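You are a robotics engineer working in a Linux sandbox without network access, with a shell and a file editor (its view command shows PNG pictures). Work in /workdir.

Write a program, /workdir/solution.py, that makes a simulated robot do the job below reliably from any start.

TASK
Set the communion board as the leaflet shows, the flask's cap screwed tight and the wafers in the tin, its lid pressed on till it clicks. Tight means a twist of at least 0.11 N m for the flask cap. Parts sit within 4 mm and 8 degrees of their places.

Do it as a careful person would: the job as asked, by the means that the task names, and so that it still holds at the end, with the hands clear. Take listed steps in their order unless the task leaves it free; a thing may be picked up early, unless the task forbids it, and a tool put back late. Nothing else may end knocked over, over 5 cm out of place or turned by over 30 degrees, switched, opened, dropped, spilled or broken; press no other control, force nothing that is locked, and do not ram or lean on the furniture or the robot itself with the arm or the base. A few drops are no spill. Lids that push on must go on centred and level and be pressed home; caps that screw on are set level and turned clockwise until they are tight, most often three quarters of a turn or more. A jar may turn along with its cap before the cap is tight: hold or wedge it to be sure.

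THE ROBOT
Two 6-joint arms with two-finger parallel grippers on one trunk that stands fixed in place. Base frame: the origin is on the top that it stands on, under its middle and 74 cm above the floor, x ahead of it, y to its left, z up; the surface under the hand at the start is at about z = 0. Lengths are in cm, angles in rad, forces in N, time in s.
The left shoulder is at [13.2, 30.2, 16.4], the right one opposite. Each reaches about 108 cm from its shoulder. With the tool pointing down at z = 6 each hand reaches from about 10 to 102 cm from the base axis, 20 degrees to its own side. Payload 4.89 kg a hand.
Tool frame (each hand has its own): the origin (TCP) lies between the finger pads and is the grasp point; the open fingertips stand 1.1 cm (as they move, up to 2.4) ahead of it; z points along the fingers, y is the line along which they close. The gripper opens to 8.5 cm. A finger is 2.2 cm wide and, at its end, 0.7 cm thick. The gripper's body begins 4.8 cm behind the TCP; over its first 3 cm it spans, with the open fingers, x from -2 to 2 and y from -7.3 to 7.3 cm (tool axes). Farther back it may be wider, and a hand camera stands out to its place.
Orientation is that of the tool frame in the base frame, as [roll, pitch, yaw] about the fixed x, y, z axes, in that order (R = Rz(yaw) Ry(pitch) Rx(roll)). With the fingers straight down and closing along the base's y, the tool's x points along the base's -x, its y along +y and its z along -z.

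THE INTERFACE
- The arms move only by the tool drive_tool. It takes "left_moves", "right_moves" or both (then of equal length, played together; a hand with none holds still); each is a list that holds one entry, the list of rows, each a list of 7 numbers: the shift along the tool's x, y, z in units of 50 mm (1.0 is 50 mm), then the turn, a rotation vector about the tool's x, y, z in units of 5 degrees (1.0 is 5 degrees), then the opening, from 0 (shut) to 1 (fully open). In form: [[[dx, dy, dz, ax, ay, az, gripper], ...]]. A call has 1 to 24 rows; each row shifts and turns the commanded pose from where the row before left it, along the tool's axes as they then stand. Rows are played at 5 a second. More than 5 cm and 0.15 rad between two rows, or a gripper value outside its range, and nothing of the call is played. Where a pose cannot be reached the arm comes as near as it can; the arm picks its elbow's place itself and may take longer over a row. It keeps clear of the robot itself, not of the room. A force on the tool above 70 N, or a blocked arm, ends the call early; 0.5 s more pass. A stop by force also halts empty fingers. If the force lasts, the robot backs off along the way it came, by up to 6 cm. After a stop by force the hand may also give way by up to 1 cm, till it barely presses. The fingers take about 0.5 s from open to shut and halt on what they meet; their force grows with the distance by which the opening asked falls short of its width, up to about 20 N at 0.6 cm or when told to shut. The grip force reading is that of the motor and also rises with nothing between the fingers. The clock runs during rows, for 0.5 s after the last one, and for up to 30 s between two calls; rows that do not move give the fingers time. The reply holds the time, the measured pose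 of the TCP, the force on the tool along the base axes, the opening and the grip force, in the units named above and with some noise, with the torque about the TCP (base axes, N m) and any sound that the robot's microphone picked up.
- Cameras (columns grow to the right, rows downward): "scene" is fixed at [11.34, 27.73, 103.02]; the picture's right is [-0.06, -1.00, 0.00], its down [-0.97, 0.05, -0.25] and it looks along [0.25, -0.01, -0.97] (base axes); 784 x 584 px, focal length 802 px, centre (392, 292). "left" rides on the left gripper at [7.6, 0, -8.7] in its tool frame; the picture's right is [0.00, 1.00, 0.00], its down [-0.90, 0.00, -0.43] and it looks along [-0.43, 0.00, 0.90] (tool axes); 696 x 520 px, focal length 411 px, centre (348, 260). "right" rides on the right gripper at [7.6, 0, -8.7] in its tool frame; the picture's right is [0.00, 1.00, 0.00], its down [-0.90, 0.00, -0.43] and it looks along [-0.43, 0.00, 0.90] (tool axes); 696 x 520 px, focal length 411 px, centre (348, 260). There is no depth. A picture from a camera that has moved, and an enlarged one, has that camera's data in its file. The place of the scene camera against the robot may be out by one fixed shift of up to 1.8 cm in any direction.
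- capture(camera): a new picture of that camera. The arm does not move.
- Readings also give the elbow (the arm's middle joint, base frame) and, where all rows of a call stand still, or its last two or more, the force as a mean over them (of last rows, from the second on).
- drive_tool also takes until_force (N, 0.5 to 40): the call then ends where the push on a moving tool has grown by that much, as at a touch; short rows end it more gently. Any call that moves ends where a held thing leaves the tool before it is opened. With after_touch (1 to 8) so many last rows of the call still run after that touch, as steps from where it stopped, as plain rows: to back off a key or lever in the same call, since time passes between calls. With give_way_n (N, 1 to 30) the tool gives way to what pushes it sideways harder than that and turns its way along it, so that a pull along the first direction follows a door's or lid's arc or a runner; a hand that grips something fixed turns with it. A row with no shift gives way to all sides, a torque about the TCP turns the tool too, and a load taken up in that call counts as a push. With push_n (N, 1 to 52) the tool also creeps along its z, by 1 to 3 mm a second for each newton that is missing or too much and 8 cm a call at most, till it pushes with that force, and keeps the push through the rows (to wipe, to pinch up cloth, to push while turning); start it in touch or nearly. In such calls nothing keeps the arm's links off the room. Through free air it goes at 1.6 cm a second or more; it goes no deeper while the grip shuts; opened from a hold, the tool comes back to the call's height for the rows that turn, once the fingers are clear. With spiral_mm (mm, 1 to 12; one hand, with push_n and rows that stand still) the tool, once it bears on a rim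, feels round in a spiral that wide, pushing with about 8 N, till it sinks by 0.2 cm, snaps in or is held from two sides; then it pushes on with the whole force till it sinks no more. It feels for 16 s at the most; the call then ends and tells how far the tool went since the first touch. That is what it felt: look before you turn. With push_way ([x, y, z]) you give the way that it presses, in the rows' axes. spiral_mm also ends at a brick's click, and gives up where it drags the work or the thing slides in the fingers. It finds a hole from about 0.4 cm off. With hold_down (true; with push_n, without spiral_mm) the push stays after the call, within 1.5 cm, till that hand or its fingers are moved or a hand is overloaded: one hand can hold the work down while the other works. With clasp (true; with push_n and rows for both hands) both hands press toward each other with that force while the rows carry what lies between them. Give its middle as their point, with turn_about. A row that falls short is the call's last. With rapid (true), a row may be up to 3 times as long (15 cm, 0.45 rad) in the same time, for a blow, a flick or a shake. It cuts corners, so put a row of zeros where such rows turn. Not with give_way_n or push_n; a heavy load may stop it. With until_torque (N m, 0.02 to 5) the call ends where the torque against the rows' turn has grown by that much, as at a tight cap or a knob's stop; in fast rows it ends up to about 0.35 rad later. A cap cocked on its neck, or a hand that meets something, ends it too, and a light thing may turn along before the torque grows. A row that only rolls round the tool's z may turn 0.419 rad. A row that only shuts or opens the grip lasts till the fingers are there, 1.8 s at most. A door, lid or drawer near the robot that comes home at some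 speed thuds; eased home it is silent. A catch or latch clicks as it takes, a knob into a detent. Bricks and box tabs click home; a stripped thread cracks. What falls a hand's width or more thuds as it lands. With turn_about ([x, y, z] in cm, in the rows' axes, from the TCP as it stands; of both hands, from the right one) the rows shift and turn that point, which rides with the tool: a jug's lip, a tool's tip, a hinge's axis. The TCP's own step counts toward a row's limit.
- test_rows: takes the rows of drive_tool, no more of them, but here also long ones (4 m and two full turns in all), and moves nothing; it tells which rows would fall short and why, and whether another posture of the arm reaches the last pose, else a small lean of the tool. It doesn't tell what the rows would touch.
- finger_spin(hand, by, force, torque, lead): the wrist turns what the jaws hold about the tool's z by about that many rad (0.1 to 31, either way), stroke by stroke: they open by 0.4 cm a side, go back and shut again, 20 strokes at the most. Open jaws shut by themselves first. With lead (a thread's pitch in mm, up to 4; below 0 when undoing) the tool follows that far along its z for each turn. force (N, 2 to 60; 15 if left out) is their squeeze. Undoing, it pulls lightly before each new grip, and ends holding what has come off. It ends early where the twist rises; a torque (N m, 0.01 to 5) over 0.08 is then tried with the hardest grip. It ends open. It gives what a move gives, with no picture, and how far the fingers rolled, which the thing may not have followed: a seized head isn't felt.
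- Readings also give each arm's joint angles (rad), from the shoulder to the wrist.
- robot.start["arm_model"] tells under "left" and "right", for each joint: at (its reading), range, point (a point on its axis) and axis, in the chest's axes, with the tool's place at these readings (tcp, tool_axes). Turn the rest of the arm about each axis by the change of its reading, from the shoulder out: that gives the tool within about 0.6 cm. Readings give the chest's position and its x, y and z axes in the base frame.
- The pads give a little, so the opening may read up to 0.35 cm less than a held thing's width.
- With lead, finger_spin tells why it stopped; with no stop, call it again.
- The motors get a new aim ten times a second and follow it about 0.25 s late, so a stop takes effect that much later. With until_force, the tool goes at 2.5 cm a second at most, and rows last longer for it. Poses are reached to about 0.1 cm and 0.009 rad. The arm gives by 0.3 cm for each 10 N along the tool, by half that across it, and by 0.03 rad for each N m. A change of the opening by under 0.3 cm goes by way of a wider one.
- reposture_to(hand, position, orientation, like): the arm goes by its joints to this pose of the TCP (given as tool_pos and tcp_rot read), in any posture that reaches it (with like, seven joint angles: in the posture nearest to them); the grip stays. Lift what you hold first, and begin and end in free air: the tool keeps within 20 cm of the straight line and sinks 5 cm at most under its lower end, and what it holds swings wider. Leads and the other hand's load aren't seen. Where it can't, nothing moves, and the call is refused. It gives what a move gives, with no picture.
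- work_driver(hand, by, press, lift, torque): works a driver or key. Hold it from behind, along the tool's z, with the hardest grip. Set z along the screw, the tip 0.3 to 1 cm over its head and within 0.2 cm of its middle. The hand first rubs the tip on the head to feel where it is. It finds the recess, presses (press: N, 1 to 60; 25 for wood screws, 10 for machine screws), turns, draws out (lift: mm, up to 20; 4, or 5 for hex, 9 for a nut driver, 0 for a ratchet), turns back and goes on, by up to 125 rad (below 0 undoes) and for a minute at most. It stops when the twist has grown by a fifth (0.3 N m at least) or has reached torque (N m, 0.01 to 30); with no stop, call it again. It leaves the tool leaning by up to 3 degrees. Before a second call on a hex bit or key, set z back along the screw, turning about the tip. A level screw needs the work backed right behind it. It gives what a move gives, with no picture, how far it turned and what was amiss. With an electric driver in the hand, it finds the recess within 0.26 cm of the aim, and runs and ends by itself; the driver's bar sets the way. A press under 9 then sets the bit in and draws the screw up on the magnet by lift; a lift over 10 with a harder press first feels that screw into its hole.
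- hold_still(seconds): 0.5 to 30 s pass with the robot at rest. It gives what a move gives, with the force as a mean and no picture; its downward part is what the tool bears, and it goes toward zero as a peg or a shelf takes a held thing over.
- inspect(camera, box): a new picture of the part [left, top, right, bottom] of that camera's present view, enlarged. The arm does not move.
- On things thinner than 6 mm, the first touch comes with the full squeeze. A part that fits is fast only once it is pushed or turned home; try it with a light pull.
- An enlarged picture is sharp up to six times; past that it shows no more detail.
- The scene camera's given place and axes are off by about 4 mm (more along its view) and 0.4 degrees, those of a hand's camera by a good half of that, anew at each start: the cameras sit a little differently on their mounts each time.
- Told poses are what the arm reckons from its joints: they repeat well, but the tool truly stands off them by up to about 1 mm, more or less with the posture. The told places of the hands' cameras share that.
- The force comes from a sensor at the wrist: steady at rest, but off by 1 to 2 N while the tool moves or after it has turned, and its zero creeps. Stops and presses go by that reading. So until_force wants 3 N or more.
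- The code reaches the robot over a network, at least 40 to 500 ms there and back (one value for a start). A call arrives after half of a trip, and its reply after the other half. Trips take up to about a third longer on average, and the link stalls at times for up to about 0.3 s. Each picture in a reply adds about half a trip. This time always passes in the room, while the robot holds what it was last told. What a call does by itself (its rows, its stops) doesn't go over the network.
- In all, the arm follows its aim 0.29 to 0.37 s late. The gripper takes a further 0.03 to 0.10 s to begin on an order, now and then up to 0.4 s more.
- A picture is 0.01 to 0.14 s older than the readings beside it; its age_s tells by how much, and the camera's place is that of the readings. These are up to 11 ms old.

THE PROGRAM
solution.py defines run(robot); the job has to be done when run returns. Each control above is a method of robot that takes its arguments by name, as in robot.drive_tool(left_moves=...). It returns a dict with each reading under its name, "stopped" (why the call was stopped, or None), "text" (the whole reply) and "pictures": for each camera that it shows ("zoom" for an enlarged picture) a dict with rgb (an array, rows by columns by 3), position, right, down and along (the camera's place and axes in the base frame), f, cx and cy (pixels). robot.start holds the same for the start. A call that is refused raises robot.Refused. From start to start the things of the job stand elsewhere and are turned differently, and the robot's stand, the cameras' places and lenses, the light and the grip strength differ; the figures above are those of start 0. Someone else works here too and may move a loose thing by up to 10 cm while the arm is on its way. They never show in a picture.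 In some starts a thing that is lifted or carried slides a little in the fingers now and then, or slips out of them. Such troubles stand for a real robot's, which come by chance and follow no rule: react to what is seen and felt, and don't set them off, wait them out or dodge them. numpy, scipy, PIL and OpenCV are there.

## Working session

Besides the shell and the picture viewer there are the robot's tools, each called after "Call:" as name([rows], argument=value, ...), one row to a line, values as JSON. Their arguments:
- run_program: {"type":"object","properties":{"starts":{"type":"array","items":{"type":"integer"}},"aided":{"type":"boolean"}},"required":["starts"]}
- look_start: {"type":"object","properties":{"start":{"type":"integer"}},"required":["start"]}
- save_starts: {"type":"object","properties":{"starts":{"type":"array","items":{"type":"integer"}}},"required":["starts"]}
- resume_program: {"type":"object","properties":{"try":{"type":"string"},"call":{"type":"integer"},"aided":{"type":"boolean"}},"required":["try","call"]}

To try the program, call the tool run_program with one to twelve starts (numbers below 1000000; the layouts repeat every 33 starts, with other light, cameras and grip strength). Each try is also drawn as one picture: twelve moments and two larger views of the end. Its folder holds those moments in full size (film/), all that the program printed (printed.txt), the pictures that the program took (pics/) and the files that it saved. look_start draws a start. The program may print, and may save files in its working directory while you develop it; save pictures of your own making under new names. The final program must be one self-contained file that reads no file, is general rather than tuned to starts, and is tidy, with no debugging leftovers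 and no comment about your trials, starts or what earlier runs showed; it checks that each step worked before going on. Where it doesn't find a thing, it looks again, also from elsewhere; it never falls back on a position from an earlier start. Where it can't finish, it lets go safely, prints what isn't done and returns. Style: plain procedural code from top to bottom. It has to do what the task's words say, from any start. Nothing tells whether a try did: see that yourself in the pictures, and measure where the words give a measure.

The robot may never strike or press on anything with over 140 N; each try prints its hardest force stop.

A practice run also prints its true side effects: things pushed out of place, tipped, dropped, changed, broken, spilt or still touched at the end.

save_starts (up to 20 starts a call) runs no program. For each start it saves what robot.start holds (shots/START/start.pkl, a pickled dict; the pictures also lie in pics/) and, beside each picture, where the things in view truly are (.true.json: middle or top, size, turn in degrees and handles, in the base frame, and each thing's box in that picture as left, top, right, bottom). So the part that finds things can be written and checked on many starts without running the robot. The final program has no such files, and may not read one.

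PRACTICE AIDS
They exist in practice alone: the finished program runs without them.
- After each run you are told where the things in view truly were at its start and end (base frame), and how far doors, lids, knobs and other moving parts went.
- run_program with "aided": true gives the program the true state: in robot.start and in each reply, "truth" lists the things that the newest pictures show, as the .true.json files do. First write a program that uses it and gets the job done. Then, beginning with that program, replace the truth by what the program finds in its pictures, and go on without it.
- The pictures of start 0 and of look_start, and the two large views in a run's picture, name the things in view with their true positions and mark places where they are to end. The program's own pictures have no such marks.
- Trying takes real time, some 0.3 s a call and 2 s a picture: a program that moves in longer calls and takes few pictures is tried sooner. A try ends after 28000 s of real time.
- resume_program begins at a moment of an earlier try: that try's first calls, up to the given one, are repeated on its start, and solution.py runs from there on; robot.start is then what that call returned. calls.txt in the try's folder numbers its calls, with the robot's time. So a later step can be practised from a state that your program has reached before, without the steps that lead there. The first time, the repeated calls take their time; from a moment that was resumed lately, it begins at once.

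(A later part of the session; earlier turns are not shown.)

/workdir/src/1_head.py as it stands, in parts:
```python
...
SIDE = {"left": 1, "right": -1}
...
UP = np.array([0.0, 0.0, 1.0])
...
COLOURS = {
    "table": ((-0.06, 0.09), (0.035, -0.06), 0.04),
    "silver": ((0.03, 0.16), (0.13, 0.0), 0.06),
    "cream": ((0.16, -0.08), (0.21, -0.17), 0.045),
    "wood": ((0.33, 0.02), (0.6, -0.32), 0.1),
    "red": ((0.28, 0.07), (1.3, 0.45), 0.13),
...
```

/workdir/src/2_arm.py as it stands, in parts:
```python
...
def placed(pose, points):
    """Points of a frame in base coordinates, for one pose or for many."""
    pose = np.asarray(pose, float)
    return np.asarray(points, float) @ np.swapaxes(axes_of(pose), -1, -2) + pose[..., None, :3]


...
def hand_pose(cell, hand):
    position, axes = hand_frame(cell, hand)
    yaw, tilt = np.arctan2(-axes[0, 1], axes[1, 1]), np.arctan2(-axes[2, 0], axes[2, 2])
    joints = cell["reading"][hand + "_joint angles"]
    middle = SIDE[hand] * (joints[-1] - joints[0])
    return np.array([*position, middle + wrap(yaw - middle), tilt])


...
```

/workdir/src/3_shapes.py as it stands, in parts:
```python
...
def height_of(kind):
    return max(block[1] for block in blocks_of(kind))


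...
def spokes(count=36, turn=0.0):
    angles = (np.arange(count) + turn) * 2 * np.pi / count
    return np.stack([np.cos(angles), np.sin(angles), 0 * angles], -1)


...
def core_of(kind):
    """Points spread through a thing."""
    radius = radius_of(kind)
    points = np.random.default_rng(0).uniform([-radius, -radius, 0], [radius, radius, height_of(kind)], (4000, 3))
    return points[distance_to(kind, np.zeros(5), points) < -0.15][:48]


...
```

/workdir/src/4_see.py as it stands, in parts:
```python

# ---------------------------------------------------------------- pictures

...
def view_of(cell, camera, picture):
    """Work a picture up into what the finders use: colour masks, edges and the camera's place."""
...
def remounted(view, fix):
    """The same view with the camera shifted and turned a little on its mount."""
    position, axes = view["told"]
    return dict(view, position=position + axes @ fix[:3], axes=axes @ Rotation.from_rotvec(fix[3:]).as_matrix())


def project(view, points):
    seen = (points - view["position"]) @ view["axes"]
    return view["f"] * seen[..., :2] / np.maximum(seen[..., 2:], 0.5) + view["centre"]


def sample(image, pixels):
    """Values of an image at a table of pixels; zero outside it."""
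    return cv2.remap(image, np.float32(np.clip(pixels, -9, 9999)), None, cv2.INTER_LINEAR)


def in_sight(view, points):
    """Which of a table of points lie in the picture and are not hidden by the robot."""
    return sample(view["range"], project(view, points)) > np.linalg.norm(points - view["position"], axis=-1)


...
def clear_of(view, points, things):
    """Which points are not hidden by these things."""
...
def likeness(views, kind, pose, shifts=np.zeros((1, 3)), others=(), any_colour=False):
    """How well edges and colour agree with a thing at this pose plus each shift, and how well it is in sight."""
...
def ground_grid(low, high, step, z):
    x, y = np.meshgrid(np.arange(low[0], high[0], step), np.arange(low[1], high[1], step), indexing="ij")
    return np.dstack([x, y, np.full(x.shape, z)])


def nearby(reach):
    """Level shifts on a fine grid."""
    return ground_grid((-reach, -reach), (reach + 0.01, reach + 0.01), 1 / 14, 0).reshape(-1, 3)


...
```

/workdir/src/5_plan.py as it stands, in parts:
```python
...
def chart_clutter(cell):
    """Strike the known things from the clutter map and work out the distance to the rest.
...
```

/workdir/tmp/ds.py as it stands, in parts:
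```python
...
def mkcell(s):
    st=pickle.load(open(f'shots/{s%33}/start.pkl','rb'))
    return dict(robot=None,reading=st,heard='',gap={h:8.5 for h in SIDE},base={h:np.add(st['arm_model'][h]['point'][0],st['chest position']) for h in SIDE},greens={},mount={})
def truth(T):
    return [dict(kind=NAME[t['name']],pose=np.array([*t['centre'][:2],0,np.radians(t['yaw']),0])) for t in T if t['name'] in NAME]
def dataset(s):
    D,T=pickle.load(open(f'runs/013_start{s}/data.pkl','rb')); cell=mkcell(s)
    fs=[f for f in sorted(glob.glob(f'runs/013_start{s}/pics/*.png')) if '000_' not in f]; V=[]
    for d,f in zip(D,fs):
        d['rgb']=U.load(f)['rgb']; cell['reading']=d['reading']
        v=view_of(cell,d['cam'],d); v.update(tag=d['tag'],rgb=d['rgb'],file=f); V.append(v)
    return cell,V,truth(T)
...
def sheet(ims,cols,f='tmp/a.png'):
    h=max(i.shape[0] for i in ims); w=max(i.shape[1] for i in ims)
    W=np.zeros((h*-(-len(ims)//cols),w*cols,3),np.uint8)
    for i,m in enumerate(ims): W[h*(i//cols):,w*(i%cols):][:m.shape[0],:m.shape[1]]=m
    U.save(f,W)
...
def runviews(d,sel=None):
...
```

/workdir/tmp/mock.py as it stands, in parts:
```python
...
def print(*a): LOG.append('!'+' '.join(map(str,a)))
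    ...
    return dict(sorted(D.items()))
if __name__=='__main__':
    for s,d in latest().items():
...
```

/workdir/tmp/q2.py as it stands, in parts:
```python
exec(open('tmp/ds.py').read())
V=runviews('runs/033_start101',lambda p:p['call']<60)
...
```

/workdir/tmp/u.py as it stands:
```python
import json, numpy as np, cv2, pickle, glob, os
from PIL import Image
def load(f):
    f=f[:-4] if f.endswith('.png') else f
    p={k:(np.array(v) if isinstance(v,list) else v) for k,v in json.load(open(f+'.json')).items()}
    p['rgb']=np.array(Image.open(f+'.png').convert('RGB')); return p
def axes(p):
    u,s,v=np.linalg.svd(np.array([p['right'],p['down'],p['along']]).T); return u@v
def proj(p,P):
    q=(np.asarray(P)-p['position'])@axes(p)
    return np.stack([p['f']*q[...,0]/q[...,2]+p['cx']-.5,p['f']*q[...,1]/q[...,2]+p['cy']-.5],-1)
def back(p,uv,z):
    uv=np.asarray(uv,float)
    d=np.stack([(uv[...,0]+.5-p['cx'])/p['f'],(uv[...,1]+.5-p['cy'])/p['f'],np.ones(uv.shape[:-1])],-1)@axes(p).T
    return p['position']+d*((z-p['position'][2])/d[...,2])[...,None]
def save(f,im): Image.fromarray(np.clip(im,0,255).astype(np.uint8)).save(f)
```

Call:
save_starts(starts=[1040,1041,1042,1043,1044,1045,1046,1047,1048,1049,1050,1051,1052,1053,1054,1055,1056,1057,1058,1059])

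```text
shots/1040: start.pkl, pics/000_scene.true.json, pics/000_right.true.json, pics/000_left.true.json
shots/1041: start.pkl, pics/000_scene.true.json, pics/000_right.true.json, pics/000_left.true.json
shots/1042: start.pkl, pics/000_scene.true.json, pics/000_right.true.json, pics/000_left.true.json
shots/1043: start.pkl, pics/000_scene.true.json, pics/000_right.true.json, pics/000_left.true.json
shots/1044: start.pkl, pics/000_scene.true.json, pics/000_right.true.json, pics/000_left.true.json
shots/1045: start.pkl, pics/000_scene.true.json, pics/000_right.true.json, pics/000_left.true.json
shots/1046: start.pkl, pics/000_scene.true.json, pics/000_right.true.json, pics/000_left.true.json
shots/1047: start.pkl, pics/000_scene.true.json, pics/000_right.true.json, pics/000_left.true.json
shots/1048: start.pkl, pics/000_scene.true.json, pics/000_right.true.json, pics/000_left.true.json
shots/1049: start.pkl, pics/000_scene.true.json, pics/000_right.true.json, pics/000_left.true.json
shots/1050: start.pkl, pics/000_scene.true.json, pics/000_right.true.json, pics/000_left.true.json
shots/1051: start.pkl, pics/000_scene.true.json, pics/000_right.true.json, pics/000_left.true.json
shots/1052: start.pkl, pics/000_scene.true.json, pics/000_right.true.json, pics/000_left.true.json
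shots/1053: start.pkl, pics/000_scene.true.json, pics/000_right.true.json, pics/000_left.true.json
shots/1054: start.pkl, pics/000_scene.true.json, pics/000_right.true.json, pics/000_left.true.json
shots/1055: start.pkl, pics/000_scene.true.json, pics/000_right.true.json, pics/000_left.true.json
shots/1056: start.pkl, pics/000_scene.true.json, pics/000_right.true.json, pics/000_left.true.json
shots/1057: start.pkl, pics/000_scene.true.json, pics/000_right.true.json, pics/000_left.true.json
shots/1058: start.pkl, pics/000_scene.true.json, pics/000_right.true.json, pics/000_left.true.json
shots/1059: start.pkl, pics/000_scene.true.json, pics/000_right.true.json, pics/000_left.true.json
```

Call:
save_starts(starts=[1060,1061,1062,1063,1064,1065,1066,1067,1068,1069,1070,1071,1072,1073,1074,1075,1076,1077,1078,1079])

```text
shots/1060: start.pkl, pics/000_scene.true.json, pics/000_right.true.json, pics/000_left.true.json
shots/1061: start.pkl, pics/000_scene.true.json, pics/000_right.true.json, pics/000_left.true.json
shots/1062: start.pkl, pics/000_scene.true.json, pics/000_right.true.json, pics/000_left.true.json
shots/1063: start.pkl, pics/000_scene.true.json, pics/000_right.true.json, pics/000_left.true.json
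shots/1064: start.pkl, pics/000_scene.true.json, pics/000_right.true.json, pics/000_left.true.json
shots/1065: start.pkl, pics/000_scene.true.json, pics/000_right.true.json, pics/000_left.true.json
shots/1066: start.pkl, pics/000_scene.true.json, pics/000_right.true.json, pics/000_left.true.json
start 1067: the simulator could not run this start; take another
shots/1068: start.pkl, pics/000_scene.true.json, pics/000_right.true.json, pics/000_left.true.json
shots/1069: start.pkl, pics/000_scene.true.json, pics/000_right.true.json, pics/000_left.true.json
shots/1070: start.pkl, pics/000_scene.true.json, pics/000_right.true.json, pics/000_left.true.json
shots/1071: start.pkl, pics/000_scene.true.json, pics/000_right.true.json, pics/000_left.true.json
shots/1072: start.pkl, pics/000_scene.true.json, pics/000_right.true.json, pics/000_left.true.json
shots/1073: start.pkl, pics/000_scene.true.json, pics/000_right.true.json, pics/000_left.true.json
shots/1074: start.pkl, pics/000_scene.true.json, pics/000_right.true.json, pics/000_left.true.json
shots/1075: start.pkl, pics/000_scene.true.json, pics/000_right.true.json, pics/000_left.true.json
shots/1076: start.pkl, pics/000_scene.true.json, pics/000_right.true.json, pics/000_left.true.json
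shots/1077: start.pkl, pics/000_scene.true.json, pics/000_right.true.json, pics/000_left.true.json
shots/1078: start.pkl, pics/000_scene.true.json, pics/000_right.true.json, pics/000_left.true.json
shots/1079: start.pkl, pics/000_scene.true.json, pics/000_right.true.json, pics/000_left.true.json
```

```bash
cd /workdir && cat src/3_shapes.py; head -c 700 shots/1000/pics/000_right.true.json
```

```text
# ---------------------------------------------------------------- shapes of the kit

def blocks_of(kind):
    return KIT[kind].get("cones") or KIT[kind]["boxes"]


def name_of(kind):
    return kind.split()[-1]


def is_round(kind):
    return "cones" in KIT[kind]


def height_of(kind):
    return max(block[1] for block in blocks_of(kind))


def radius_of(kind):
    return max(max(block[2:]) for block in blocks_of(kind))


def middle_of(kind, pose):
    return placed(pose, [[0, 0, height_of(kind) / 2]])[..., 0, :]


def distance_to(kind, pose, points):
    """How far points lie outside a thing, taken as solid; negative inside."""
    x, y, z = np.moveaxis((points - pose[:3]) @ axes_of(pose), -1, 0)
    nearest = np.inf
    for bottom, top, one, two in blocks_of(kind):
        beyond = [np.maximum(bottom - z, z - top)]
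        if is_round(kind):
            beyond.append(np.hypot(x, y) - np.interp(z, [bottom, top], [one, two]))
        else:
            beyond += [abs(x) - one, abs(y) - two]
        outside = np.sqrt(sum(np.maximum(part, 0) ** 2 for part in beyond))
        nearest = np.minimum(nearest, outside + np.minimum(np.max(beyond, 0), 0))
    return nearest


def edge_rows(points, along, one, two, sharp=1.0):
    """Edge samples as rows: point, direction, the normals of the faces that meet there, and whether it is a crease."""
    rows = np.concatenate(np.broadcast_arrays(points, along, one, two), -1).reshape(-1, 12)
    return np.column_stack([rows, np.full(len(rows), sharp)])


def spokes(count=36, turn=0.0):
    angles = (np.arange(count) + turn) * 2 * np.pi / count
    return np.stack([np.cos(angles), np.sin(angles), 0 * angles], -1)


def box_edges(middle, half):
    rows = []
    for a, b, c in (np.roll(np.eye(3), turn, 0) for turn in range(3)):
        run = np.linspace(-1, 1, int(np.clip(half @ a * 6, 2, 40)) + 2)[1:-1, None] * a
        rows += [edge_rows(middle + (run + p * b + q * c) * half, a, p * b, q * c) for p in (-1, 1) for q in (-1, 1)]
    return np.concatenate(rows)


@lru_cache(None)
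def edges_of(kind):
    """Every line of a thing that can show in a picture."""
    out, around, rows = spokes(), spokes(turn=9), []
    for bottom, top, one, two in blocks_of(kind):
        if not is_round(kind):
            rows.append(box_edges((bottom + top) / 2 * UP, np.array([one, two, (top - bottom) / 2])))
            continue
        low, high, slope = one * out + bottom * UP, two * out + top * UP, (one - two) / (top - bottom) * UP
        side = np.linspace(low, high, int((top - bottom) / 0.35) + 2)[1:-1]
        rows += [edge_rows(low, around, out + slope, -UP), edge_rows(high, around, out + slope, UP),
                 edge_rows(side, high - low, spokes(turn=-0.5) + slope, spokes(turn=0.5) + slope, 0.0)]
    rows += [edge_rows(radius * out + z * UP, around, UP, UP) for radius, z in KIT[kind].get("rings", [])]
    if kind == "board":
        for down in (0, CHAMFER):
            rows += [edge_rows((radius - down) * out + [u, v, BOARD_TOP - down], around, UP, UP)
                     for u, v, radius in ROUND_RECESSES]
            u, v, along, across = SQUARE_RECESS
            square = box_edges([u, v, BOARD_TOP - down], np.array([along - down, across - down, 0]))
            rows.append(square[square[:, 8] + square[:, 11] > 0])
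    return np.concatenate(rows)


@lru_cache(None)
def core_of(kind):
    """Points spread through a thing."""
    radius = radius_of(kind)
    points = np.random.default_rng(0).uniform([-radius, -radius, 0], [radius, radius, height_of(kind)], (4000, 3))
    return points[distance_to(kind, np.zeros(5), points) < -0.15][:48]


def resting(kind, x, y, support=0.0, yaw=0.0, tilt=0.0):
    """The pose of a part that rests on a level surface with its middle over this point."""
    pose = np.array([0, 0, 0, yaw, tilt], float)
    pose[:3] = *([x, y] - middle_of(kind, pose)[:2]), support - placed(pose, edges_of(kind)[:, :3])[:, 2].min()
    return pose


def top_of(kind, pose):
    return placed(pose, edges_of(kind)[:, :3])[:, 2].max()


def part_at(hand_poses, hold):
    """Where a held part is, given its pose in the hand's frame."""
    return np.concatenate([placed(hand_poses, hold[None, :3])[..., 0, :], hand_poses[..., 3:] + hold[3:]], -1)


def hand_for(part_poses, hold):
    """Where the hand must be for its part to be at these poses."""
    poses = part_poses - hold * [0, 0, 0, 1, 1]
    return poses + part_poses - part_at(poses, hold)
{"time_s": 0.0, "things": [{"name": "communion board", "centre": [25.4, 11.0, 1.2], "size": [25.0, 13.5, 2.4], "yaw": -90.0, "tilt": 0, "foot_top_z": [0.0, 2.4]}, {"name": "communion cup", "centre": [42.4, 46.1, 1.9], "size": [3.2, 3.1, 3.8], "yaw": -102.0, "tilt": 0, "foot_top_z": [0.0, 3.8]}, {"name": "communion cup", "centre": [10.6, 30.3, 1.9], "size": [3.2, 3.1, 3.8], "yaw": 140.0, "tilt": 0, "foot_top_z": [0.0, 3.8]}, {"name": "communion cup", "centre": [37.9, 7.8, 1.9], "size": [3.2, 3.1, 3.8], "yaw": -173.0, "tilt": 0, "foot_top_z": [0.0, 3.8], "box": [400, 7, 450, 63]}, {"name": "communion cup", "centre": [42.5, -0.9, 1.9], "size":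 [3.2, 3.1, 3.8], "yaw": -8.0, "tilt": 0, "foot_top_
```

```bash
cd /workdir && cat > tmp/col.py <<'E'
exec(open('tmp/ds.py').read())
import os
from multiprocessing import Pool
def rows(tag,V,T):
    out=[]
    for v in V:
        soft=np.log(cv2.GaussianBlur(np.float32(v['rgb']),(0,0),1.2)+8)
        g=v['greens'][v['camera']]; tt=np.arange(-0.35,0.15,0.005)[list(np.unravel_index(g.argmax(),g.shape))]+.0025
        tab=soft[(v['table']>0)&(v['range']>900)]
        for t in T:
            c=placed(t['pose'],core_of(t['kind']))
            ok=in_sight(v,c[None])[0]&clear_of(v,c,[o for o in T if o is not t])
            if ok.mean()>(.9 if t['kind']!='board' else .3):
                out.append(dict(tag=tag,cam=v['camera'],kind=t['kind'],soft=sample(soft,project(v,c[ok])[None])[0],tt=tt,tab=np.median(tab,0),pos=t['pose'][:2],file=v.get('file')))
    return out
def shot(d):
    st=pickle.load(open(d+'/start.pkl','rb')); s=int(d.split('/')[1])
    cell=dict(robot=None,reading=st,heard='',gap={h:8.5 for h in SIDE},base={h:np.add(st['arm_model'][h]['point'][0],st['chest position']) for h in SIDE},greens={},mount={})
    T=truth(json.load(open(d+'/pics/000_right.true.json'))['things']); V=[]
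    for c in SIDE:
        v=view_of(cell,c,st['pictures'][c]); v.update(rgb=st['pictures'][c]['rgb'],greens=cell['greens'],file=f'{d}/pics/000_{c}.png'); V.append(v)
    return rows('s%d'%s,V,T)
def run_(d):
    V=runviews(d,lambda p:p['call']<36)
    for v in V: v['greens']=v['cell']['greens']
    s=int(d.split('start')[1]); T=truth(json.load(open(f'shots/{s%33}/pics/000_right.true.json'))['things'])
    return rows('r%d'%s,V,T)
if __name__=='__main__':
    R={int(d.split('start')[1]):d for d in sorted(glob.glob('runs/0[2-9]*_start*')) if os.path.exists(d+'/data.pkl') and d>'runs/024'}
    with Pool(2) as p:
        A=sum(p.map(shot,[d for d in glob.glob('shots/*') if os.path.exists(d+'/start.pkl')]),[])
        B=[]
        for d in R.values():
            try: B+=run_(d)
            except Exception as e: print(d,repr(e)[:60])
    pickle.dump(A+B,open('tmp/col.pkl','wb')); print(len(A),len(B),len(R))
E
time python tmp/col.py
cat > tmp/colp.py <<'E'
exec(open('tmp/ds.py').read())
A=pickle.load(open('tmp/col.pkl','rb'))
def plot(x0,x1,y0,y1,W=620,H=800):
    im=np.full((H,W,3),255,np.uint8); P=lambda r,b:(int((r-x0)/(x1-x0)*W),int((y1-b)/(y1-y0)*H))
    rr,bb=np.meshgrid(np.linspace(x0,x1,W),np.linspace(y1,y0,H))
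    for name,((r0,b0),(r1,b1),w) in COLOURS.items():
        s=np.clip(((rr-r0)*(r1-r0)+(bb-b0)*(b1-b0))/((r1-r0)**2+(b1-b0)**2),0,1); m=np.uint8((rr-r0-s*(r1-r0))**2+(bb-b0-s*(b1-b0))**2<w*w)
        im[cv2.morphologyEx(m,cv2.MORPH_GRADIENT,np.ones((2,2)))>0]=120
    st=0.1 if x1<1 else 0.5
    for x in np.arange(0,x1,st): cv2.putText(im,'|%.1f'%x,(P(x,0)[0],H-5),0,.4,(0,0,0))
    for y in np.arange(-2,y1,st): cv2.putText(im,'_%.1f'%y,(0,P(0,y)[1]),0,.4,(0,0,0))
    C=dict(cup=(0,0,255),tin=(0,180,255),plate=(0,170,0),wafers=(255,120,0),flask=(255,0,0),cap=(200,200,0),lid=(255,0,255),cross=(0,0,0),board=(120,60,20))
    for a in A:
        t=np.median(a['soft'][:,::2]-a['soft'][:,1:2],0)-a['tt']; cv2.circle(im,P(*t),2 if a['kind']=='wafers' else 1,C[a['kind']],-1)
    return im
sheet([plot(-.15,.4,-.35,.35),plot(-.2,1.4,-2,.6)],2)
E
python tmp/colp.py
```

```text
797 2426 38
real	1m16.670s
user	1m30.110s
sys	0m2.880s
```

View /workdir/tmp/a.png

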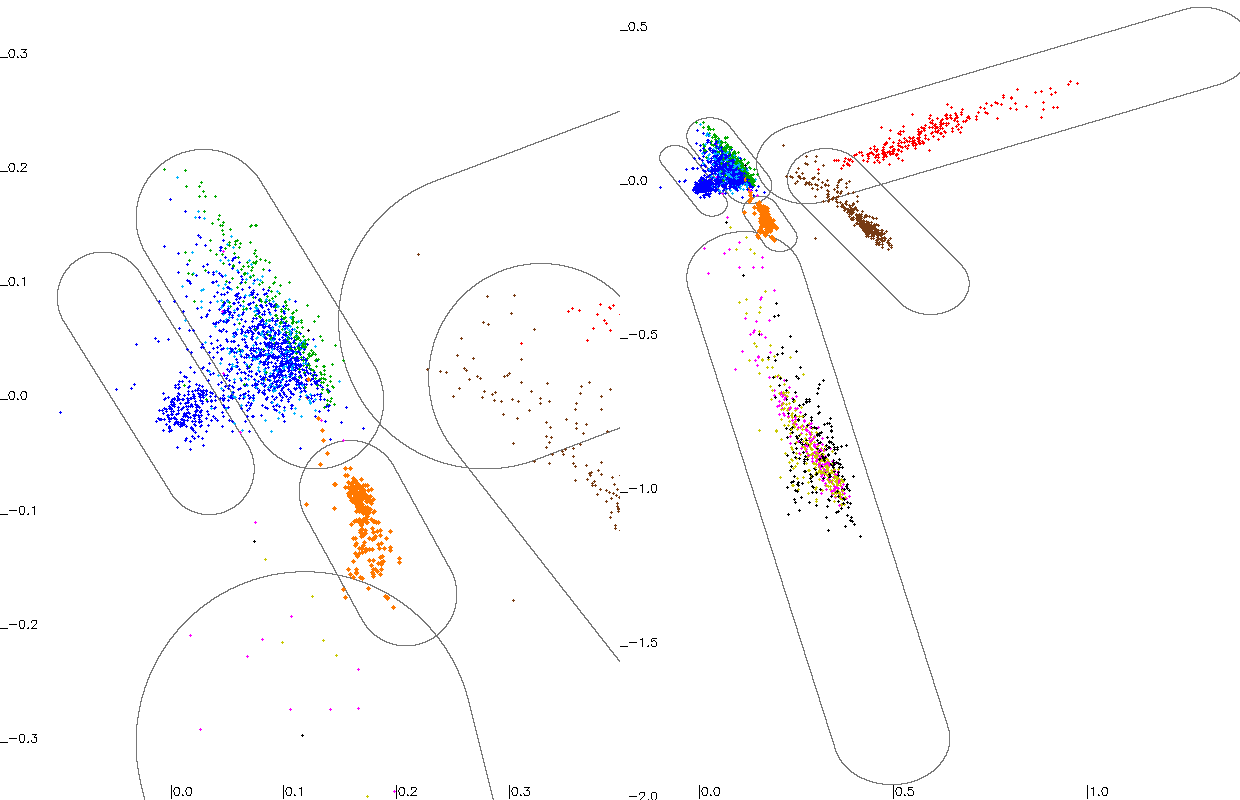

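```bash
cd /workdir && cat >> tmp/ds.py <<'E'
def surveyset(d,upto=10):
    """first views of a run, remounted, with the cell just before take_stock and the truth"""
    P=pickle.load(open(f'{d}/data.pkl','rb')); last=P[upto-1]['call']
    V=runviews(d,lambda p:p['call']<=last); cell=dict(P[10]['cell'],greens=V[-1]['cell']['greens'])
    cell['views']=[remounted(v,cell['mount'].get(v['camera'],np.zeros(6))) for v in V]
    cell['things']=[cell['board']]; cell['fallen']=set()
    s=int(d.split('start')[1]); T=truth(json.load(open(f'shots/{s%33}/pics/000_right.true.json'))['things'])
    return cell,cell['views'],T
def allruns():
    import os
    return list({int(d.split('start')[1]):d for d in sorted(glob.glob('runs/*_start*')) if os.path.exists(d+'/data.pkl') and d>'runs/024'}.values())
E
cat > tmp/q3.py <<'E'
exec(open('tmp/ds.py').read())
from multiprocessing import Pool
def one(d):
    try: cell,V,T=surveyset(d)
    except Exception as e: return d+repr(e)
    s=d[5:]+' '
    for t in sorted(T,key=lambda t:t['kind']!='wafers'):
        if t['kind'] in('wafers','cup'):
            r=[]
            for k in('wafers','cup'):
                sc,w=likeness(V,k,t['pose'],nearby(.5),any_colour=True); r.append(sc.max())
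            if w.max()<.7: continue
            rel=[]
            for v in V:
                h=height_of(t['kind']); top=t['pose'][:3]+h*UP+np.linspace(.2,1.1,4)[:,None,None]*spokes(12); ring=t['pose'][:3]+np.linspace(3,7,5)[:,None,None]*spokes(36)
                if in_sight(v,top).all():
                    soft=np.log(cv2.GaussianBlur(np.float32(v['rgb']),(0,0),1.2)+8); tint=soft[...,::2]-soft[...,1:2]
                    m=(sample(v['table'],project(v,ring))>0)&in_sight(v,ring)
                    if m.sum()>20: rel.append([*np.median(sample(tint,project(v,top)),(0,1))-np.median(sample(tint,project(v,ring))[m],0), sample(soft,project(v,top))[...,1].std()])
            rel=np.median(rel,0) if rel else [0,0,0]
            s+='%s %.2f/%.2f (%.2f %.2f sd%.2f) '%(t['kind'][0].upper(),*r,*rel)
    return s
with Pool(2) as p: print('\n'.join(p.map(one,allruns())))
E
time python tmp/q3.py | sed 's/0\././g'
```

```text
028_start3 W .72/.63 (.17 -.09 sd.04) C .50/.70 (.09 .06 sd.18) C .36/.58 (.09 .04 sd.16) C .52/.68 (.10 .05 sd.19) C .49/.66 (.10 .05 sd.16) 
025_start4 W .77/.51 (.17 -.08 sd.01) C .45/.55 (.11 .06 sd.31) C .33/.59 (.10 .04 sd.28) C .41/.69 (.11 .04 sd.22) C .42/.68 (.11 .04 sd.20) 
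025_start5 W .68/.58 (.17 -.10 sd.01) C .51/.66 (.09 .06 sd.29) C .46/.72 (.09 .05 sd.29) C .43/.66 (.09 .07 sd.23) C .40/.66 (.08 .07 sd.19) 
025_start6 W .70/.59 (.17 -.09 sd.03) C .41/.60 (.05 .08 sd.26) C .38/.60 (.06 .08 sd.27) C .37/.69 (.07 .09 sd.21) C .45/.74 (.06 .07 sd.21) 
025_start7 W .73/.63 (.16 -.11 sd.02) C .46/.70 (.10 .05 sd.15) C .43/.71 (.10 .05 sd.17) C .44/.70 (.09 .05 sd.16) C .42/.69 (.10 .04 sd.15) 
028_start8 W .60/.48 (.17 -.11 sd.05) C .53/.67 (.11 .04 sd.24) C .41/.67 (.09 .06 sd.19) C .47/.66 (.11 .05 sd.15) 
028_start11 W .81/.54 (.17 -.10 sd.01) C .44/.71 (.07 .10 sd.21) C .61/.72 (.09 .08 sd.19) C .39/.65 (.08 .09 sd.24) C .40/.69 (.08 .09 sd.16) 
028_start12 W .73/.52 (.17 -.09 sd.01) C .37/.59 (.11 .05 sd.26) C .41/.61 (.10 .05 sd.18) C .43/.66 (.09 .07 sd.19) C .42/.65 (.10 .06 sd.18) 
029_start13 W .70/.62 (.15 -.08 sd.00) C .37/.64 (.11 .03 sd.16) C .45/.67 (.11 .04 sd.15) C .44/.62 (.11 .03 sd.15) C .37/.66 (.12 .02 sd.17) 
028_start14 W .76/.63 (.17 -.08 sd.01) C .48/.62 (.11 .04 sd.14) C .50/.69 (.09 .06 sd.15) C .36/.52 (.11 .03 sd.17) C .39/.65 (.11 .04 sd.16) 
028_start15 W .67/.62 (.16 -.09 sd.00) C .37/.51 (.10 .03 sd.20) C .37/.67 (.11 .03 sd.16) C .40/.63 (.11 .04 sd.20) C .42/.72 (.11 .03 sd.15) 
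028_start16 W .77/.63 (.16 -.08 sd.01) C .43/.67 (.09 .06 sd.23) C .46/.64 (.11 .05 sd.21) C .41/.62 (.10 .06 sd.23) C .41/.65 (.10 .06 sd.28) 
029_start17 W .76/.66 (.17 -.08 sd.01) C .45/.70 (.11 .03 sd.15) C .51/.70 (.10 .02 sd.16) C .34/.63 (.10 .04 sd.15) C .67/.77 (.11 .02 sd.14) 
029_start18 W .71/.48 (.17 -.08 sd.01) C .33/.44 (.11 .04 sd.13) C .36/.47 (.11 .03 sd.16) C .33/.52 (.11 .04 sd.18) C .38/.62 (.10 .04 sd.18) 
029_start19 W .74/.66 (.16 -.09 sd.03) C .42/.60 (.11 .03 sd.16) C .46/.70 (.11 .04 sd.17) C .49/.75 (.11 .03 sd.14) C .47/.67 (.11 .04 sd.14) 
029_start20 W .79/.65 (.17 -.08 sd.01) C .49/.76 (.06 .09 sd.19) C .37/.70 (.06 .09 sd.24) C .45/.69 (.07 .09 sd.23) C .44/.68 (.06 .10 sd.25) 
029_start21 W .78/.55 (.17 -.08 sd.00) C .31/.45 (.10 .03 sd.13) C .38/.63 (.12 .02 sd.15) C .42/.67 (.11 .04 sd.18) C .43/.64 (.12 .02 sd.16) 
031_start22 W .74/.61 (.12 -.09 sd.02) C .37/.71 (.02 .13 sd.17) C .35/.63 (.01 .15 sd.20) C .47/.64 (.05 .11 sd.21) C .34/.63 (.02 .14 sd.18) 
032_start23 W .77/.48 (.17 -.08 sd.01) C .44/.70 (.11 .04 sd.20) C .44/.76 (.10 .05 sd.18) C .40/.67 (.10 .07 sd.14) C .46/.73 (.10 .05 sd.20) 
031_start24 C .49/.73 (.10 .04 sd.17) C .49/.73 (.10 .05 sd.15) C .45/.71 (.10 .05 sd.18) C .49/.74 (.11 .03 sd.16) 
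031_start25 W .79/.62 (.17 -.08 sd.01) C .41/.67 (.12 .04 sd.15) C .40/.70 (.12 .02 sd.15) C .46/.71 (.11 .04 sd.17) C .59/.78 (.11 .04 sd.14) 
031_start26 W .56/.48 (.17 -.08 sd.01) C .38/.56 (.08 .07 sd.14) C .35/.55 (.09 .06 sd.17) C .34/.55 (.09 .06 sd.17) C .41/.57 (.09 .06 sd.19) 
031_start27 W .79/.61 (.17 -.08 sd.03) C .42/.68 (.05 .13 sd.23) C .49/.73 (.05 .11 sd.17) C .39/.71 (.04 .13 sd.17) 
032_start28 W .80/.68 (.17 -.11 sd.01) C .47/.60 (.08 .08 sd.19) C .40/.63 (.07 .09 sd.17) C .33/.64 (.08 .10 sd.15) C .46/.72 (.08 .07 sd.18) 
032_start29 W .78/.59 (.17 -.10 sd.01) C .38/.50 (.05 .12 sd.19) C .42/.68 (.09 .08 sd.25) C .45/.70 (.10 .08 sd.13) C .46/.69 (.09 .08 sd.22) 
032_start30 W .76/.67 (.17 -.08 sd.01) C .43/.63 (.09 .07 sd.14) C .66/.77 (.10 .04 sd.15) C .40/.65 (.09 .06 sd.15) C .43/.58 (.09 .04 sd.17) 
032_start31 W .71/.52 (.17 -.07 sd.03) C .43/.67 (.08 .08 sd.21) C .37/.65 (.09 .08 sd.29) C .41/.74 (.06 .09 sd.20) C .38/.71 (.07 .08 sd.17) 
032_start32 W .66/.56 (.17 -.09 sd.00) C .31/.42 (.08 .08 sd.23) C .49/.69 (.07 .09 sd.20) C .50/.71 (.06 .10 sd.17) 
033_start100 W .62/.54 (.17 -.07 sd.02) C .43/.61 (.10 .07 sd.26) C .46/.70 (.11 .06 sd.39) C .40/.65 (.10 .07 sd.29) C .35/.63 (.09 .08 sd.24) 
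033_start101 W .73/.67 (.17 -.09 sd.01) C .43/.61 (.07 .10 sd.29) C .42/.64 (.05 .12 sd.21) C .42/.63 (.06 .11 sd.18) C .38/.61 (.06 .11 sd.17) 
033_start107 W .64/.52 (.15 -.10 sd.07) C .53/.70 (.12 .02 sd.19) C .34/.66 (.10 .05 sd.17) C .45/.68 (.11 .03 sd.18) 
033_start108 W .82/.59 (.16 -.09 sd.01) C .41/.58 (.10 .04 sd.17) C .34/.66 (.10 .06 sd.19) C .39/.69 (.09 .06 sd.16) C .52/.76 (.10 .05 sd.26) 
033_start109 C .46/.60 (.09 .04 sd.16) C .46/.61 (.12 .02 sd.30) C .41/.66 (.09 .04 sd.14) C .39/.65 (.10 .04 sd.18) 
033_start112 W .72/.64 (.17 -.09 sd.01) C .44/.71 (.10 .03 sd.21) C .44/.67 (.10 .04 sd.17) C .40/.66 (.10 .04 sd.22) C .45/.65 (.10 .05 sd.18) 
033_start122 W .71/.50 (.18 -.12 sd.01) C .42/.67 (.06 .11 sd.20) C .51/.73 (.05 .12 sd.18) C .40/.62 (.04 .12 sd.15) C .49/.73 (.03 .14 sd.18) 
033_start123 C .35/.65 (.12 .02 sd.20) C .42/.63 (.11 .04 sd.19) C .37/.62 (.11 .03 sd.21) C .40/.67 (.11 .03 sd.25) 
033_start130 W .74/.50 (.17 -.08 sd.01) C .36/.65 (.11 .04 sd.18) C .49/.67 (.11 .03 sd.13) C .48/.77 (.10 .04 sd.15) C .45/.71 (.10 .04 sd.16) 
033_start99 W .74/.52 (.17 -.08 sd.01) C .33/.55 (.12 .02 sd.16) C .38/.57 (.11 .03 sd.15) C .33/.61 (.12 .03 sd.16) C .37/.57 (.12 .04 sd.14) 
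real	0m34.074s
user	1m1.801s
sys	0m2.277s
```

```bash
cd /workdir && cat > tmp/q4.py <<'E'
exec(open('tmp/ds.py').read())
import os
from multiprocessing import Pool
def shot(d):
    st=pickle.load(open(d+'/start.pkl','rb')); s=int(d.split('/')[1]); out=[]
    cell=dict(robot=None,reading=st,heard='',gap={h:8.5 for h in SIDE},base={h:np.add(st['arm_model'][h]['point'][0],st['chest position']) for h in SIDE},greens={},mount={})
    for c in ['left','right','scene']:
        v=view_of(cell,c,st['pictures'][c]); rgb=st['pictures'][c]['rgb']
        m=np.uint8(v['range']>900)
        for t in json.load(open(d+f'/pics/000_{c}.true.json'))['things']:
            if 'box' in t: l,tp,r,b=t['box']; m[max(tp-8,0):b+8,max(l-8,0):r+8]=0
        g=ground_grid((8,-15),(62,58),.5,0); px=project(v,g); ok=sample(m,px)>0
        soft=np.log(cv2.GaussianBlur(np.float32(rgb),(0,0),1.2)+8); G=cell['greens'][c]; tt=np.arange(-0.35,0.15,0.005)[list(np.unravel_index(G.argmax(),G.shape))]+.0025
        S=sample(soft,px)[ok]
        out.append((s,c,sample(v['table'],px)[ok].mean(),S[:,::2]-S[:,1:2]-tt,tt,np.exp(np.median(S[:,1]))-8))
    return out
with Pool(2) as p: A=sum(p.map(shot,[d for d in glob.glob('shots/*') if os.path.exists(d+'/start.pkl')]),[])
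A=[a for a in A if len(a[3])>200]
for a in sorted(A,key=lambda a:a[2])[:16]: print(a[0],a[1],'%.2f'%a[2],len(a[3]),np.percentile(a[3],[3,97],axis=0).T.ravel(),a[4],int(a[5]))
print('tt range',np.percentile([a[4] for a in A],[0,1,50,99,100],axis=0).T,'brightness',np.percentile([a[5] for a in A],[0,1,50,99,100]))
pickle.dump(A,open('tmp/q4.pkl','wb'))
ims=[]
for a in sorted(A,key=lambda a:a[2])[:6]:
    st=pickle.load(open(f'shots/{a[0]}/start.pkl','rb')); ims.append(cv2.resize(st['pictures'][a[1]]['rgb'],(464,346)))
sheet(ims,3)
E
python tmp/q4.py 2>&1 | grep -v Warn
```

```text
  out.append((s,c,sample(v['table'],px)[ok].mean(),S[:,::2]-S[:,1:2]-tt,tt,np.exp(np.median(S[:,1]))-8))
  ret = ret.dtype.type(ret / rcount)
  return _methods._mean(a, axis=axis, dtype=dtype,
  ret = ret.dtype.type(ret / rcount)
  out.append((s,c,sample(v['table'],px)[ok].mean(),S[:,::2]-S[:,1:2]-tt,tt,np.exp(np.median(S[:,1]))-8))
  ret = ret.dtype.type(ret / rcount)
  return _methods._mean(a, axis=axis, dtype=dtype,
  ret = ret.dtype.type(ret / rcount)
1001 left 0.30 1048 [-0.008  0.438 -0.437  0.032] [-0.167  0.013] 77
1063 right 0.36 5945 [-0.017  0.395 -0.285  0.092] [-0.122 -0.077] 81
1 right 0.36 5541 [-0.15   0.239 -0.256  0.021] [-0.112  0.033] 91
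1050 right 0.43 3094 [-0.017  0.395 -0.098  0.062] [-0.067 -0.157] 85
1014 right 0.43 4728 [-0.016  0.408 -0.302  0.058] [-0.087 -0.092] 97
1048 right 0.43 2187 [-0.005  0.41  -0.146  0.039] [-0.087 -0.072] 73
1063 scene 0.44 7597 [-0.056  0.348 -0.147  0.116] [-0.147 -0.067] 91
1030 scene 0.45 4008 [-0.016  0.397 -0.336  0.057] [-0.112 -0.107] 88
24 right 0.46 3551 [-0.009  0.4   -0.067  0.042] [-0.172 -0.017] 95
1015 right 0.46 2008 [-0.016  0.392 -0.122  0.038] [-0.097 -0.087] 71
1014 scene 0.48 4566 [-0.047  0.387 -0.297  0.28 ] [-0.057 -0.112] 112
17 right 0.50 5205 [-0.013  0.393 -0.118  0.046] [-0.022 -0.127] 88
1023 right 0.50 5341 [-0.017  0.397 -0.098  0.039] [-0.112 -0.067] 98
1046 right 0.50 4400 [-0.021  0.394 -0.094  0.053] [-0.087 -0.087] 97
1027 right 0.50 5835 [-0.017  0.396 -0.278  0.052] [-0.072 -0.137] 91
1078 right 0.50 4354 [-0.014  0.394 -0.107  0.047] [-0.142 -0.087] 94
tt range [[-0.202 -0.182 -0.097 -0.008  0.023]
 [-0.207 -0.177 -0.087 -0.002  0.033]] brightness [ 51.066  63.436  93.241 133.145 181.108]
```

View /workdir/tmp/a.png

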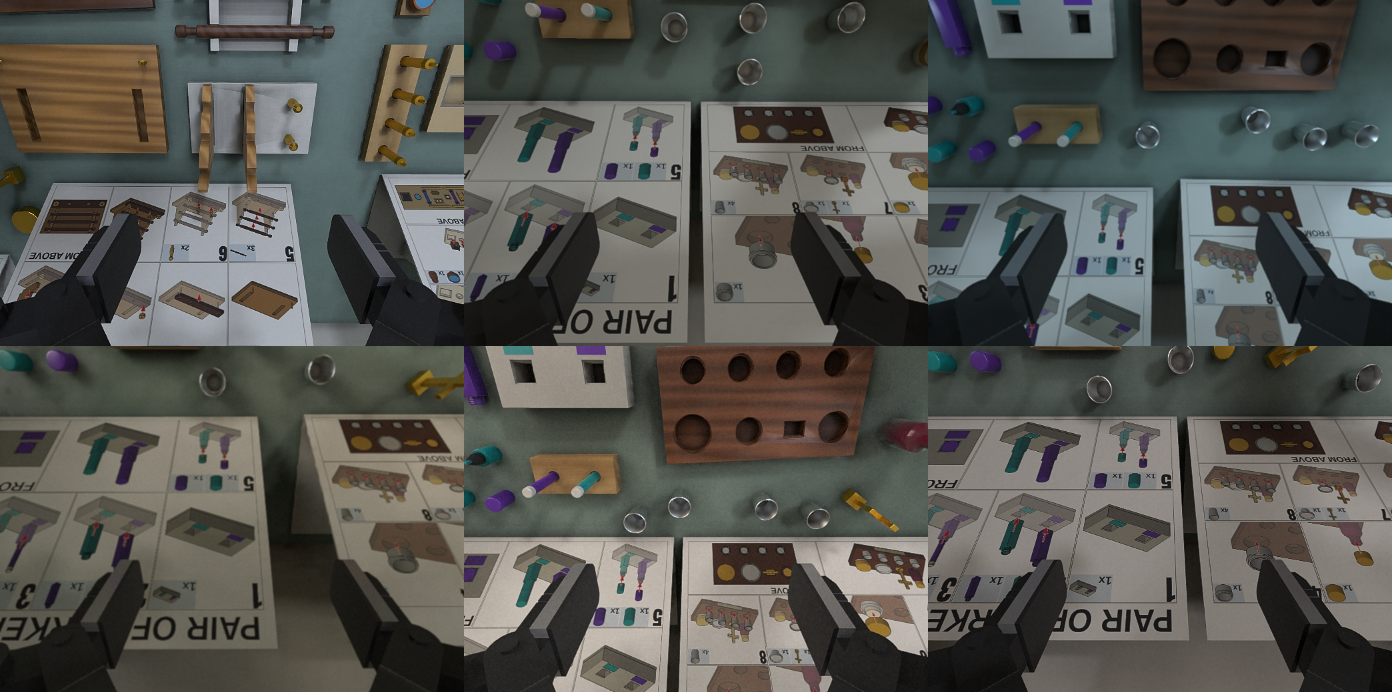

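```bash
cd /workdir && grep -v "cand" runs/033_start101/log.txt | awk -F'[][ ]' '$2>=940 && $2<=990' | cut -c1-220; cat > tmp/q5.py <<'E'
exec(open('tmp/ds.py').read())
P=pickle.load(open('runs/033_start101/data.pkl','rb'))
ims=[]
for p in P:
    if p['call'] in (38,) or 960<p['call']<992:
        c=p['cell']; print(p['call'],p['cam'],hand_pose(c,'left'),hand_pose(c,'right'),[(t['centre'],t['size'],t['yaw']) for t in p['truth'] if 'bible stand leaf' in t['name']])
        c['clutter']=c['clutter'].astype(int); chart_clutter(c); h=(c['leeway']<0).sum(-1)
        ims.append(cv2.resize(cv2.applyColorMap(np.uint8(np.hstack([c['clutter'][::-1,::-1],h[::-1,::-1]])*9),cv2.COLORMAP_JET)[...,::-1],None,fx=3,fy=3,interpolation=0))
sheet(ims,2)
E
python tmp/q5.py
```

```text
[941 2253] stock 5.3s 2 views cup[56.19 62.9   1.19  1.33  1.47] missing []
[941 2253] plan 5.2s wafers[15.97 16.18  0.    0.03 -0.  ] left cost 0.8 pick [15.97 16.18  4.12  5.53  0.  ] park 0.00 ASIDE
[945 2272]   see wafers [ 0.04 -0.02  0.    0.01] 0.81/2.2 
[948 2273]     l {'until_force': 6} [16.06, 16.18, 4.05] F [0.1, 0.0, -0.1] Tz 0.02 g 5.05   
[953 2280]   hold G wafers [0.05 0.1  0.   0.   0.  ] 0.69 gap 3.36
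[958 2287]   hold C wafers [-0.   -0.05 -0.15  0.    0.  ] 0.67 gap 3.36
[961 2291]   landing [13.97  8.04  4.24 -2.36  0.  ]
[962 2291]     l {'until_force': 4} [13.96, 8.05, 4.09] F [-0.5, -0.1, 0.8] Tz 0.01 g 3.36   
[964 2296] !! SETBACK no hand can get at the cup
[968 2308]   see board [ 0.   -0.02  0.02 -0.  ] 0.82/1.3 
[968 2308]   see cap [ 0.06  0.05 -0.   -0.  ] 0.82/1.3 
[968 2308]   see tin [ 0.    0.03  0.   -0.  ] 0.76/0.7 
[968 2308]   see plate [ 0.05  0.06  0.   -0.  ] 0.86/1.3 
[968 2308]   see cross [ 0.04 -0.01 -0.   -0.  ] 0.49/1.2 
[968 2308]   see cup [ 0.03  0.05 -0.   -0.  ] 0.86/1.5 
[968 2308]   see cup [ 0.05 -0.05  0.    0.  ] 0.91/1.5 
[968 2308]   see cup [ 0.05  0.04  0.   -0.  ] 0.90/1.4 
[968 2308] == do_step ('cup', (8.4, -4.2), 0.8, 2.4)
[971 2314] stock 2.1s 2 views cup[53.42 59.97  1.19  1.58  1.47] missing []
[971 2314] !! SETBACK no hand can get at the cup
[971 2314] == do_step ('cup', (8.4, -4.2), 0.8, 2.4)
[981 2332] stock 5.1s 2 views missing ['cup']
[987 2350] stock 11.2s 3 views missing ['cup']
38 right [41.38  38.63  63.97   0.288 -0.   ] [28.02  26.03  31.04   1.898 -0.   ] []
968 left [29.85  17.09  19.93  -0.405  0.   ] [ 38.75  -28.48   64.17   -0.004  -0.002] []
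971 left [52.29  58.74  27.14   0.622 -0.   ] [ 38.75  -28.47   64.17   -0.004  -0.002] [([45.4, 81.1, 13.3], [42.0, 19.3, 26.5], -90.0)]
974 left [49.39  59.96  23.97   0.683 -0.   ] [ 38.75  -28.48   64.17   -0.004  -0.002] [([45.4, 81.1, 13.3], [42.0, 19.3, 26.5], -90.0)]
981 left [49.42  60.01  27.05   3.284  0.003] [ 38.75  -28.47   64.17   -0.004  -0.002] [([45.4, 81.1, 13.3], [42.0, 19.3, 26.5], -90.0)]
987 left [53.4   59.88  24.14  -1.472  0.002] [ 38.75  -28.48   64.17   -0.004  -0.002] [([50.8, 78.7, 13.3], [42.0, 19.3, 26.5], -77.0)]
```

View /workdir/tmp/a.png

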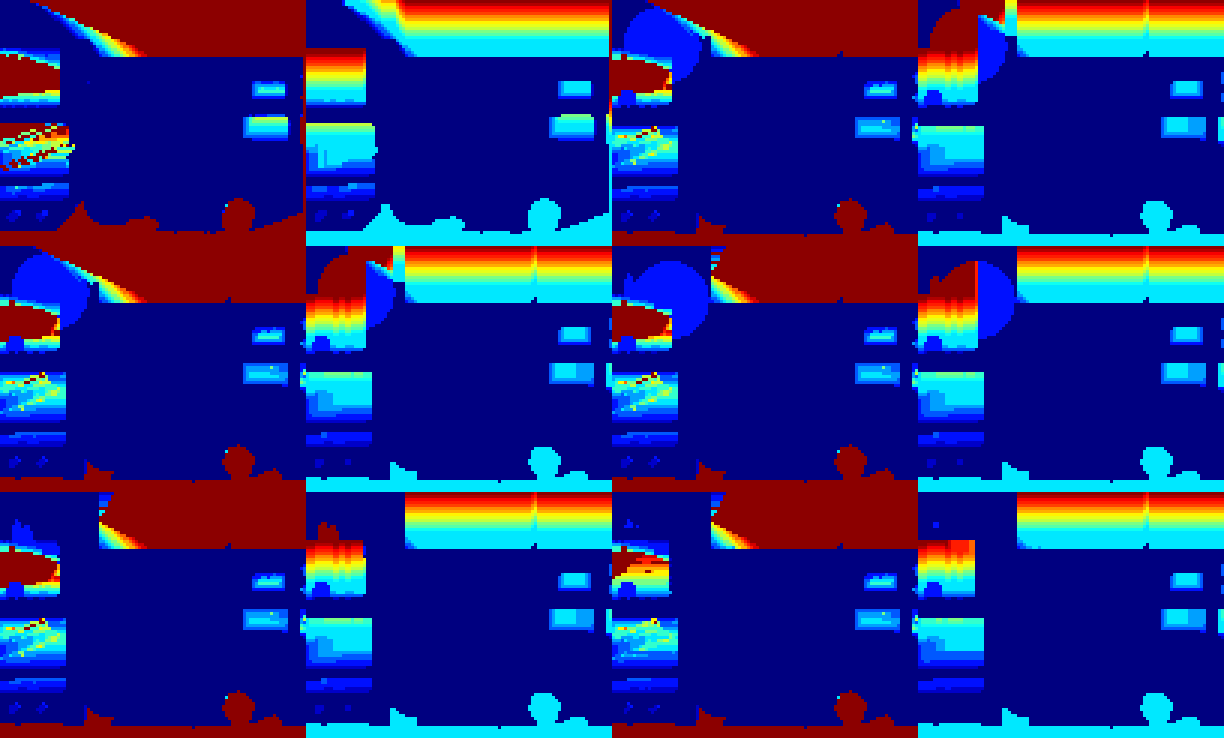

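```bash
cd /workdir && cat > tmp/q6.py <<'E'
exec(open('tmp/ds.py').read())
from multiprocessing import Pool
import os
ticks=np.arange(-0.45,0.25,0.005)
def hist(v):
    soft=np.log(cv2.GaussianBlur(np.float32(v['rgb']),(0,0),1.2)+8); tint=soft[...,::2]-soft[...,1:2]; ok=(soft.max(-1)>np.log(36))
    r,b=tint[::3,::3][(ok&(v['range']>900))[::3,::3]].T
    return np.float32(np.histogram2d(r,b,ticks)[0])
def one(d):
    P=pickle.load(open(d+'/data.pkl','rb')); calls=[p['call'] for c in SIDE for p in [q for q in P if q['cam']==c][:10]]
    V=runviews(d,lambda p:p['call'] in calls)
    return [(d,c,[hist(v) for v in V if v['camera']==c]) for c in SIDE if any(v['camera']==c for v in V)]
with Pool(2) as p: A=sum(p.map(one,allruns()),[])
pickle.dump(A,open('tmp/q6.pkl','wb'))
E
python tmp/q6.py; cat > tmp/q7.py <<'E'
import pickle,numpy as np
from scipy import ndimage
np.set_printoptions(precision=3,suppress=True,linewidth=200)
A=pickle.load(open('tmp/q6.pkl','rb')); t=np.arange(-0.45,0.25,0.005)[:-1]+.0025; R,B=np.meshgrid(t,t,indexing='ij')
def old(h,c):
    g=ndimage.gaussian_filter(h*((.6*(R+c[0])+.4*(B+c[1])<-.05)&(B+c[1]<.06)),3); i=g.argmax(); return np.array([R.flat[i],B.flat[i]])
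def new(k):
    def f(h,c):
        g=ndimage.gaussian_filter(h,3); g=g*(g>.1*g.max())*np.exp(-k*(.6*R+.4*B)); i=g.argmax(); return np.array([R.flat[i],B.flat[i]])
    return f
for n,f in(('old',old),('new10',new(10)),('new20',new(20)),('new30',new(30))):
    for c in [(0,0),(-.06,0),(-.05,-.05),(.05,.03)] if n=='old' else [(0,0)]:
        e=np.array([f(H[0],c)-old(sum(H),(0,0)) for d,cam,H in A]); e2=np.array([f(h,c)-old(sum(H),(0,0)) for d,cam,H in A for h in H]); e3=np.array([f(sum(H),c)-old(sum(H),(0,0)) for d,cam,H in A])
        p=lambda e:(int((abs(e@[.83,.55])>.025).sum()),len(e),abs(e).max(0),e.mean(0))
        print(n,c,'first',p(e),'each',p(e2),'all',p(e3))
E
python tmp/q7.py
```

```text
old (0, 0) first (0, 72, array([0.01 , 0.015]), array([0.003, 0.   ])) each (0, 716, array([0.08, 0.11]), array([0.   , 0.001])) all (0, 72, array([0., 0.]), array([0., 0.]))
old (-0.06, 0) first (8, 72, array([0.145, 0.035]), array([0.018, 0.003])) each (10, 716, array([0.145, 0.11 ]), array([0.002, 0.001])) all (0, 72, array([0., 0.]), array([0., 0.]))
old (-0.05, -0.05) first (13, 72, array([0.145, 0.035]), array([0.027, 0.005])) each (20, 716, array([0.145, 0.11 ]), array([0.004, 0.001])) all (0, 72, array([0., 0.]), array([0., 0.]))
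old (0.05, 0.03) first (14, 72, array([0.23 , 0.135]), array([-0.023, -0.007])) each (125, 716, array([0.29, 0.39]), array([-0.006, -0.021])) all (13, 72, array([0.22 , 0.345]), array([-0.009, -0.019]))
new10 (0, 0) first (3, 72, array([0.15 , 0.015]), array([ 0.007, -0.001])) each (3, 716, array([0.15, 0.11]), array([-0.001, -0.001])) all (0, 72, array([0.005, 0.005]), array([-0.002, -0.001]))
new20 (0, 0) first (0, 72, array([0.01 , 0.015]), array([-0.   , -0.003])) each (0, 716, array([0.105, 0.125]), array([-0.004, -0.002])) all (0, 72, array([0.005, 0.005]), array([-0.004, -0.003]))
new30 (0, 0) first (0, 72, array([0.01 , 0.015]), array([-0.002, -0.004])) each (0, 716, array([0.105, 0.125]), array([-0.006, -0.004])) all (0, 72, array([0.01, 0.01]), array([-0.006, -0.005]))
```

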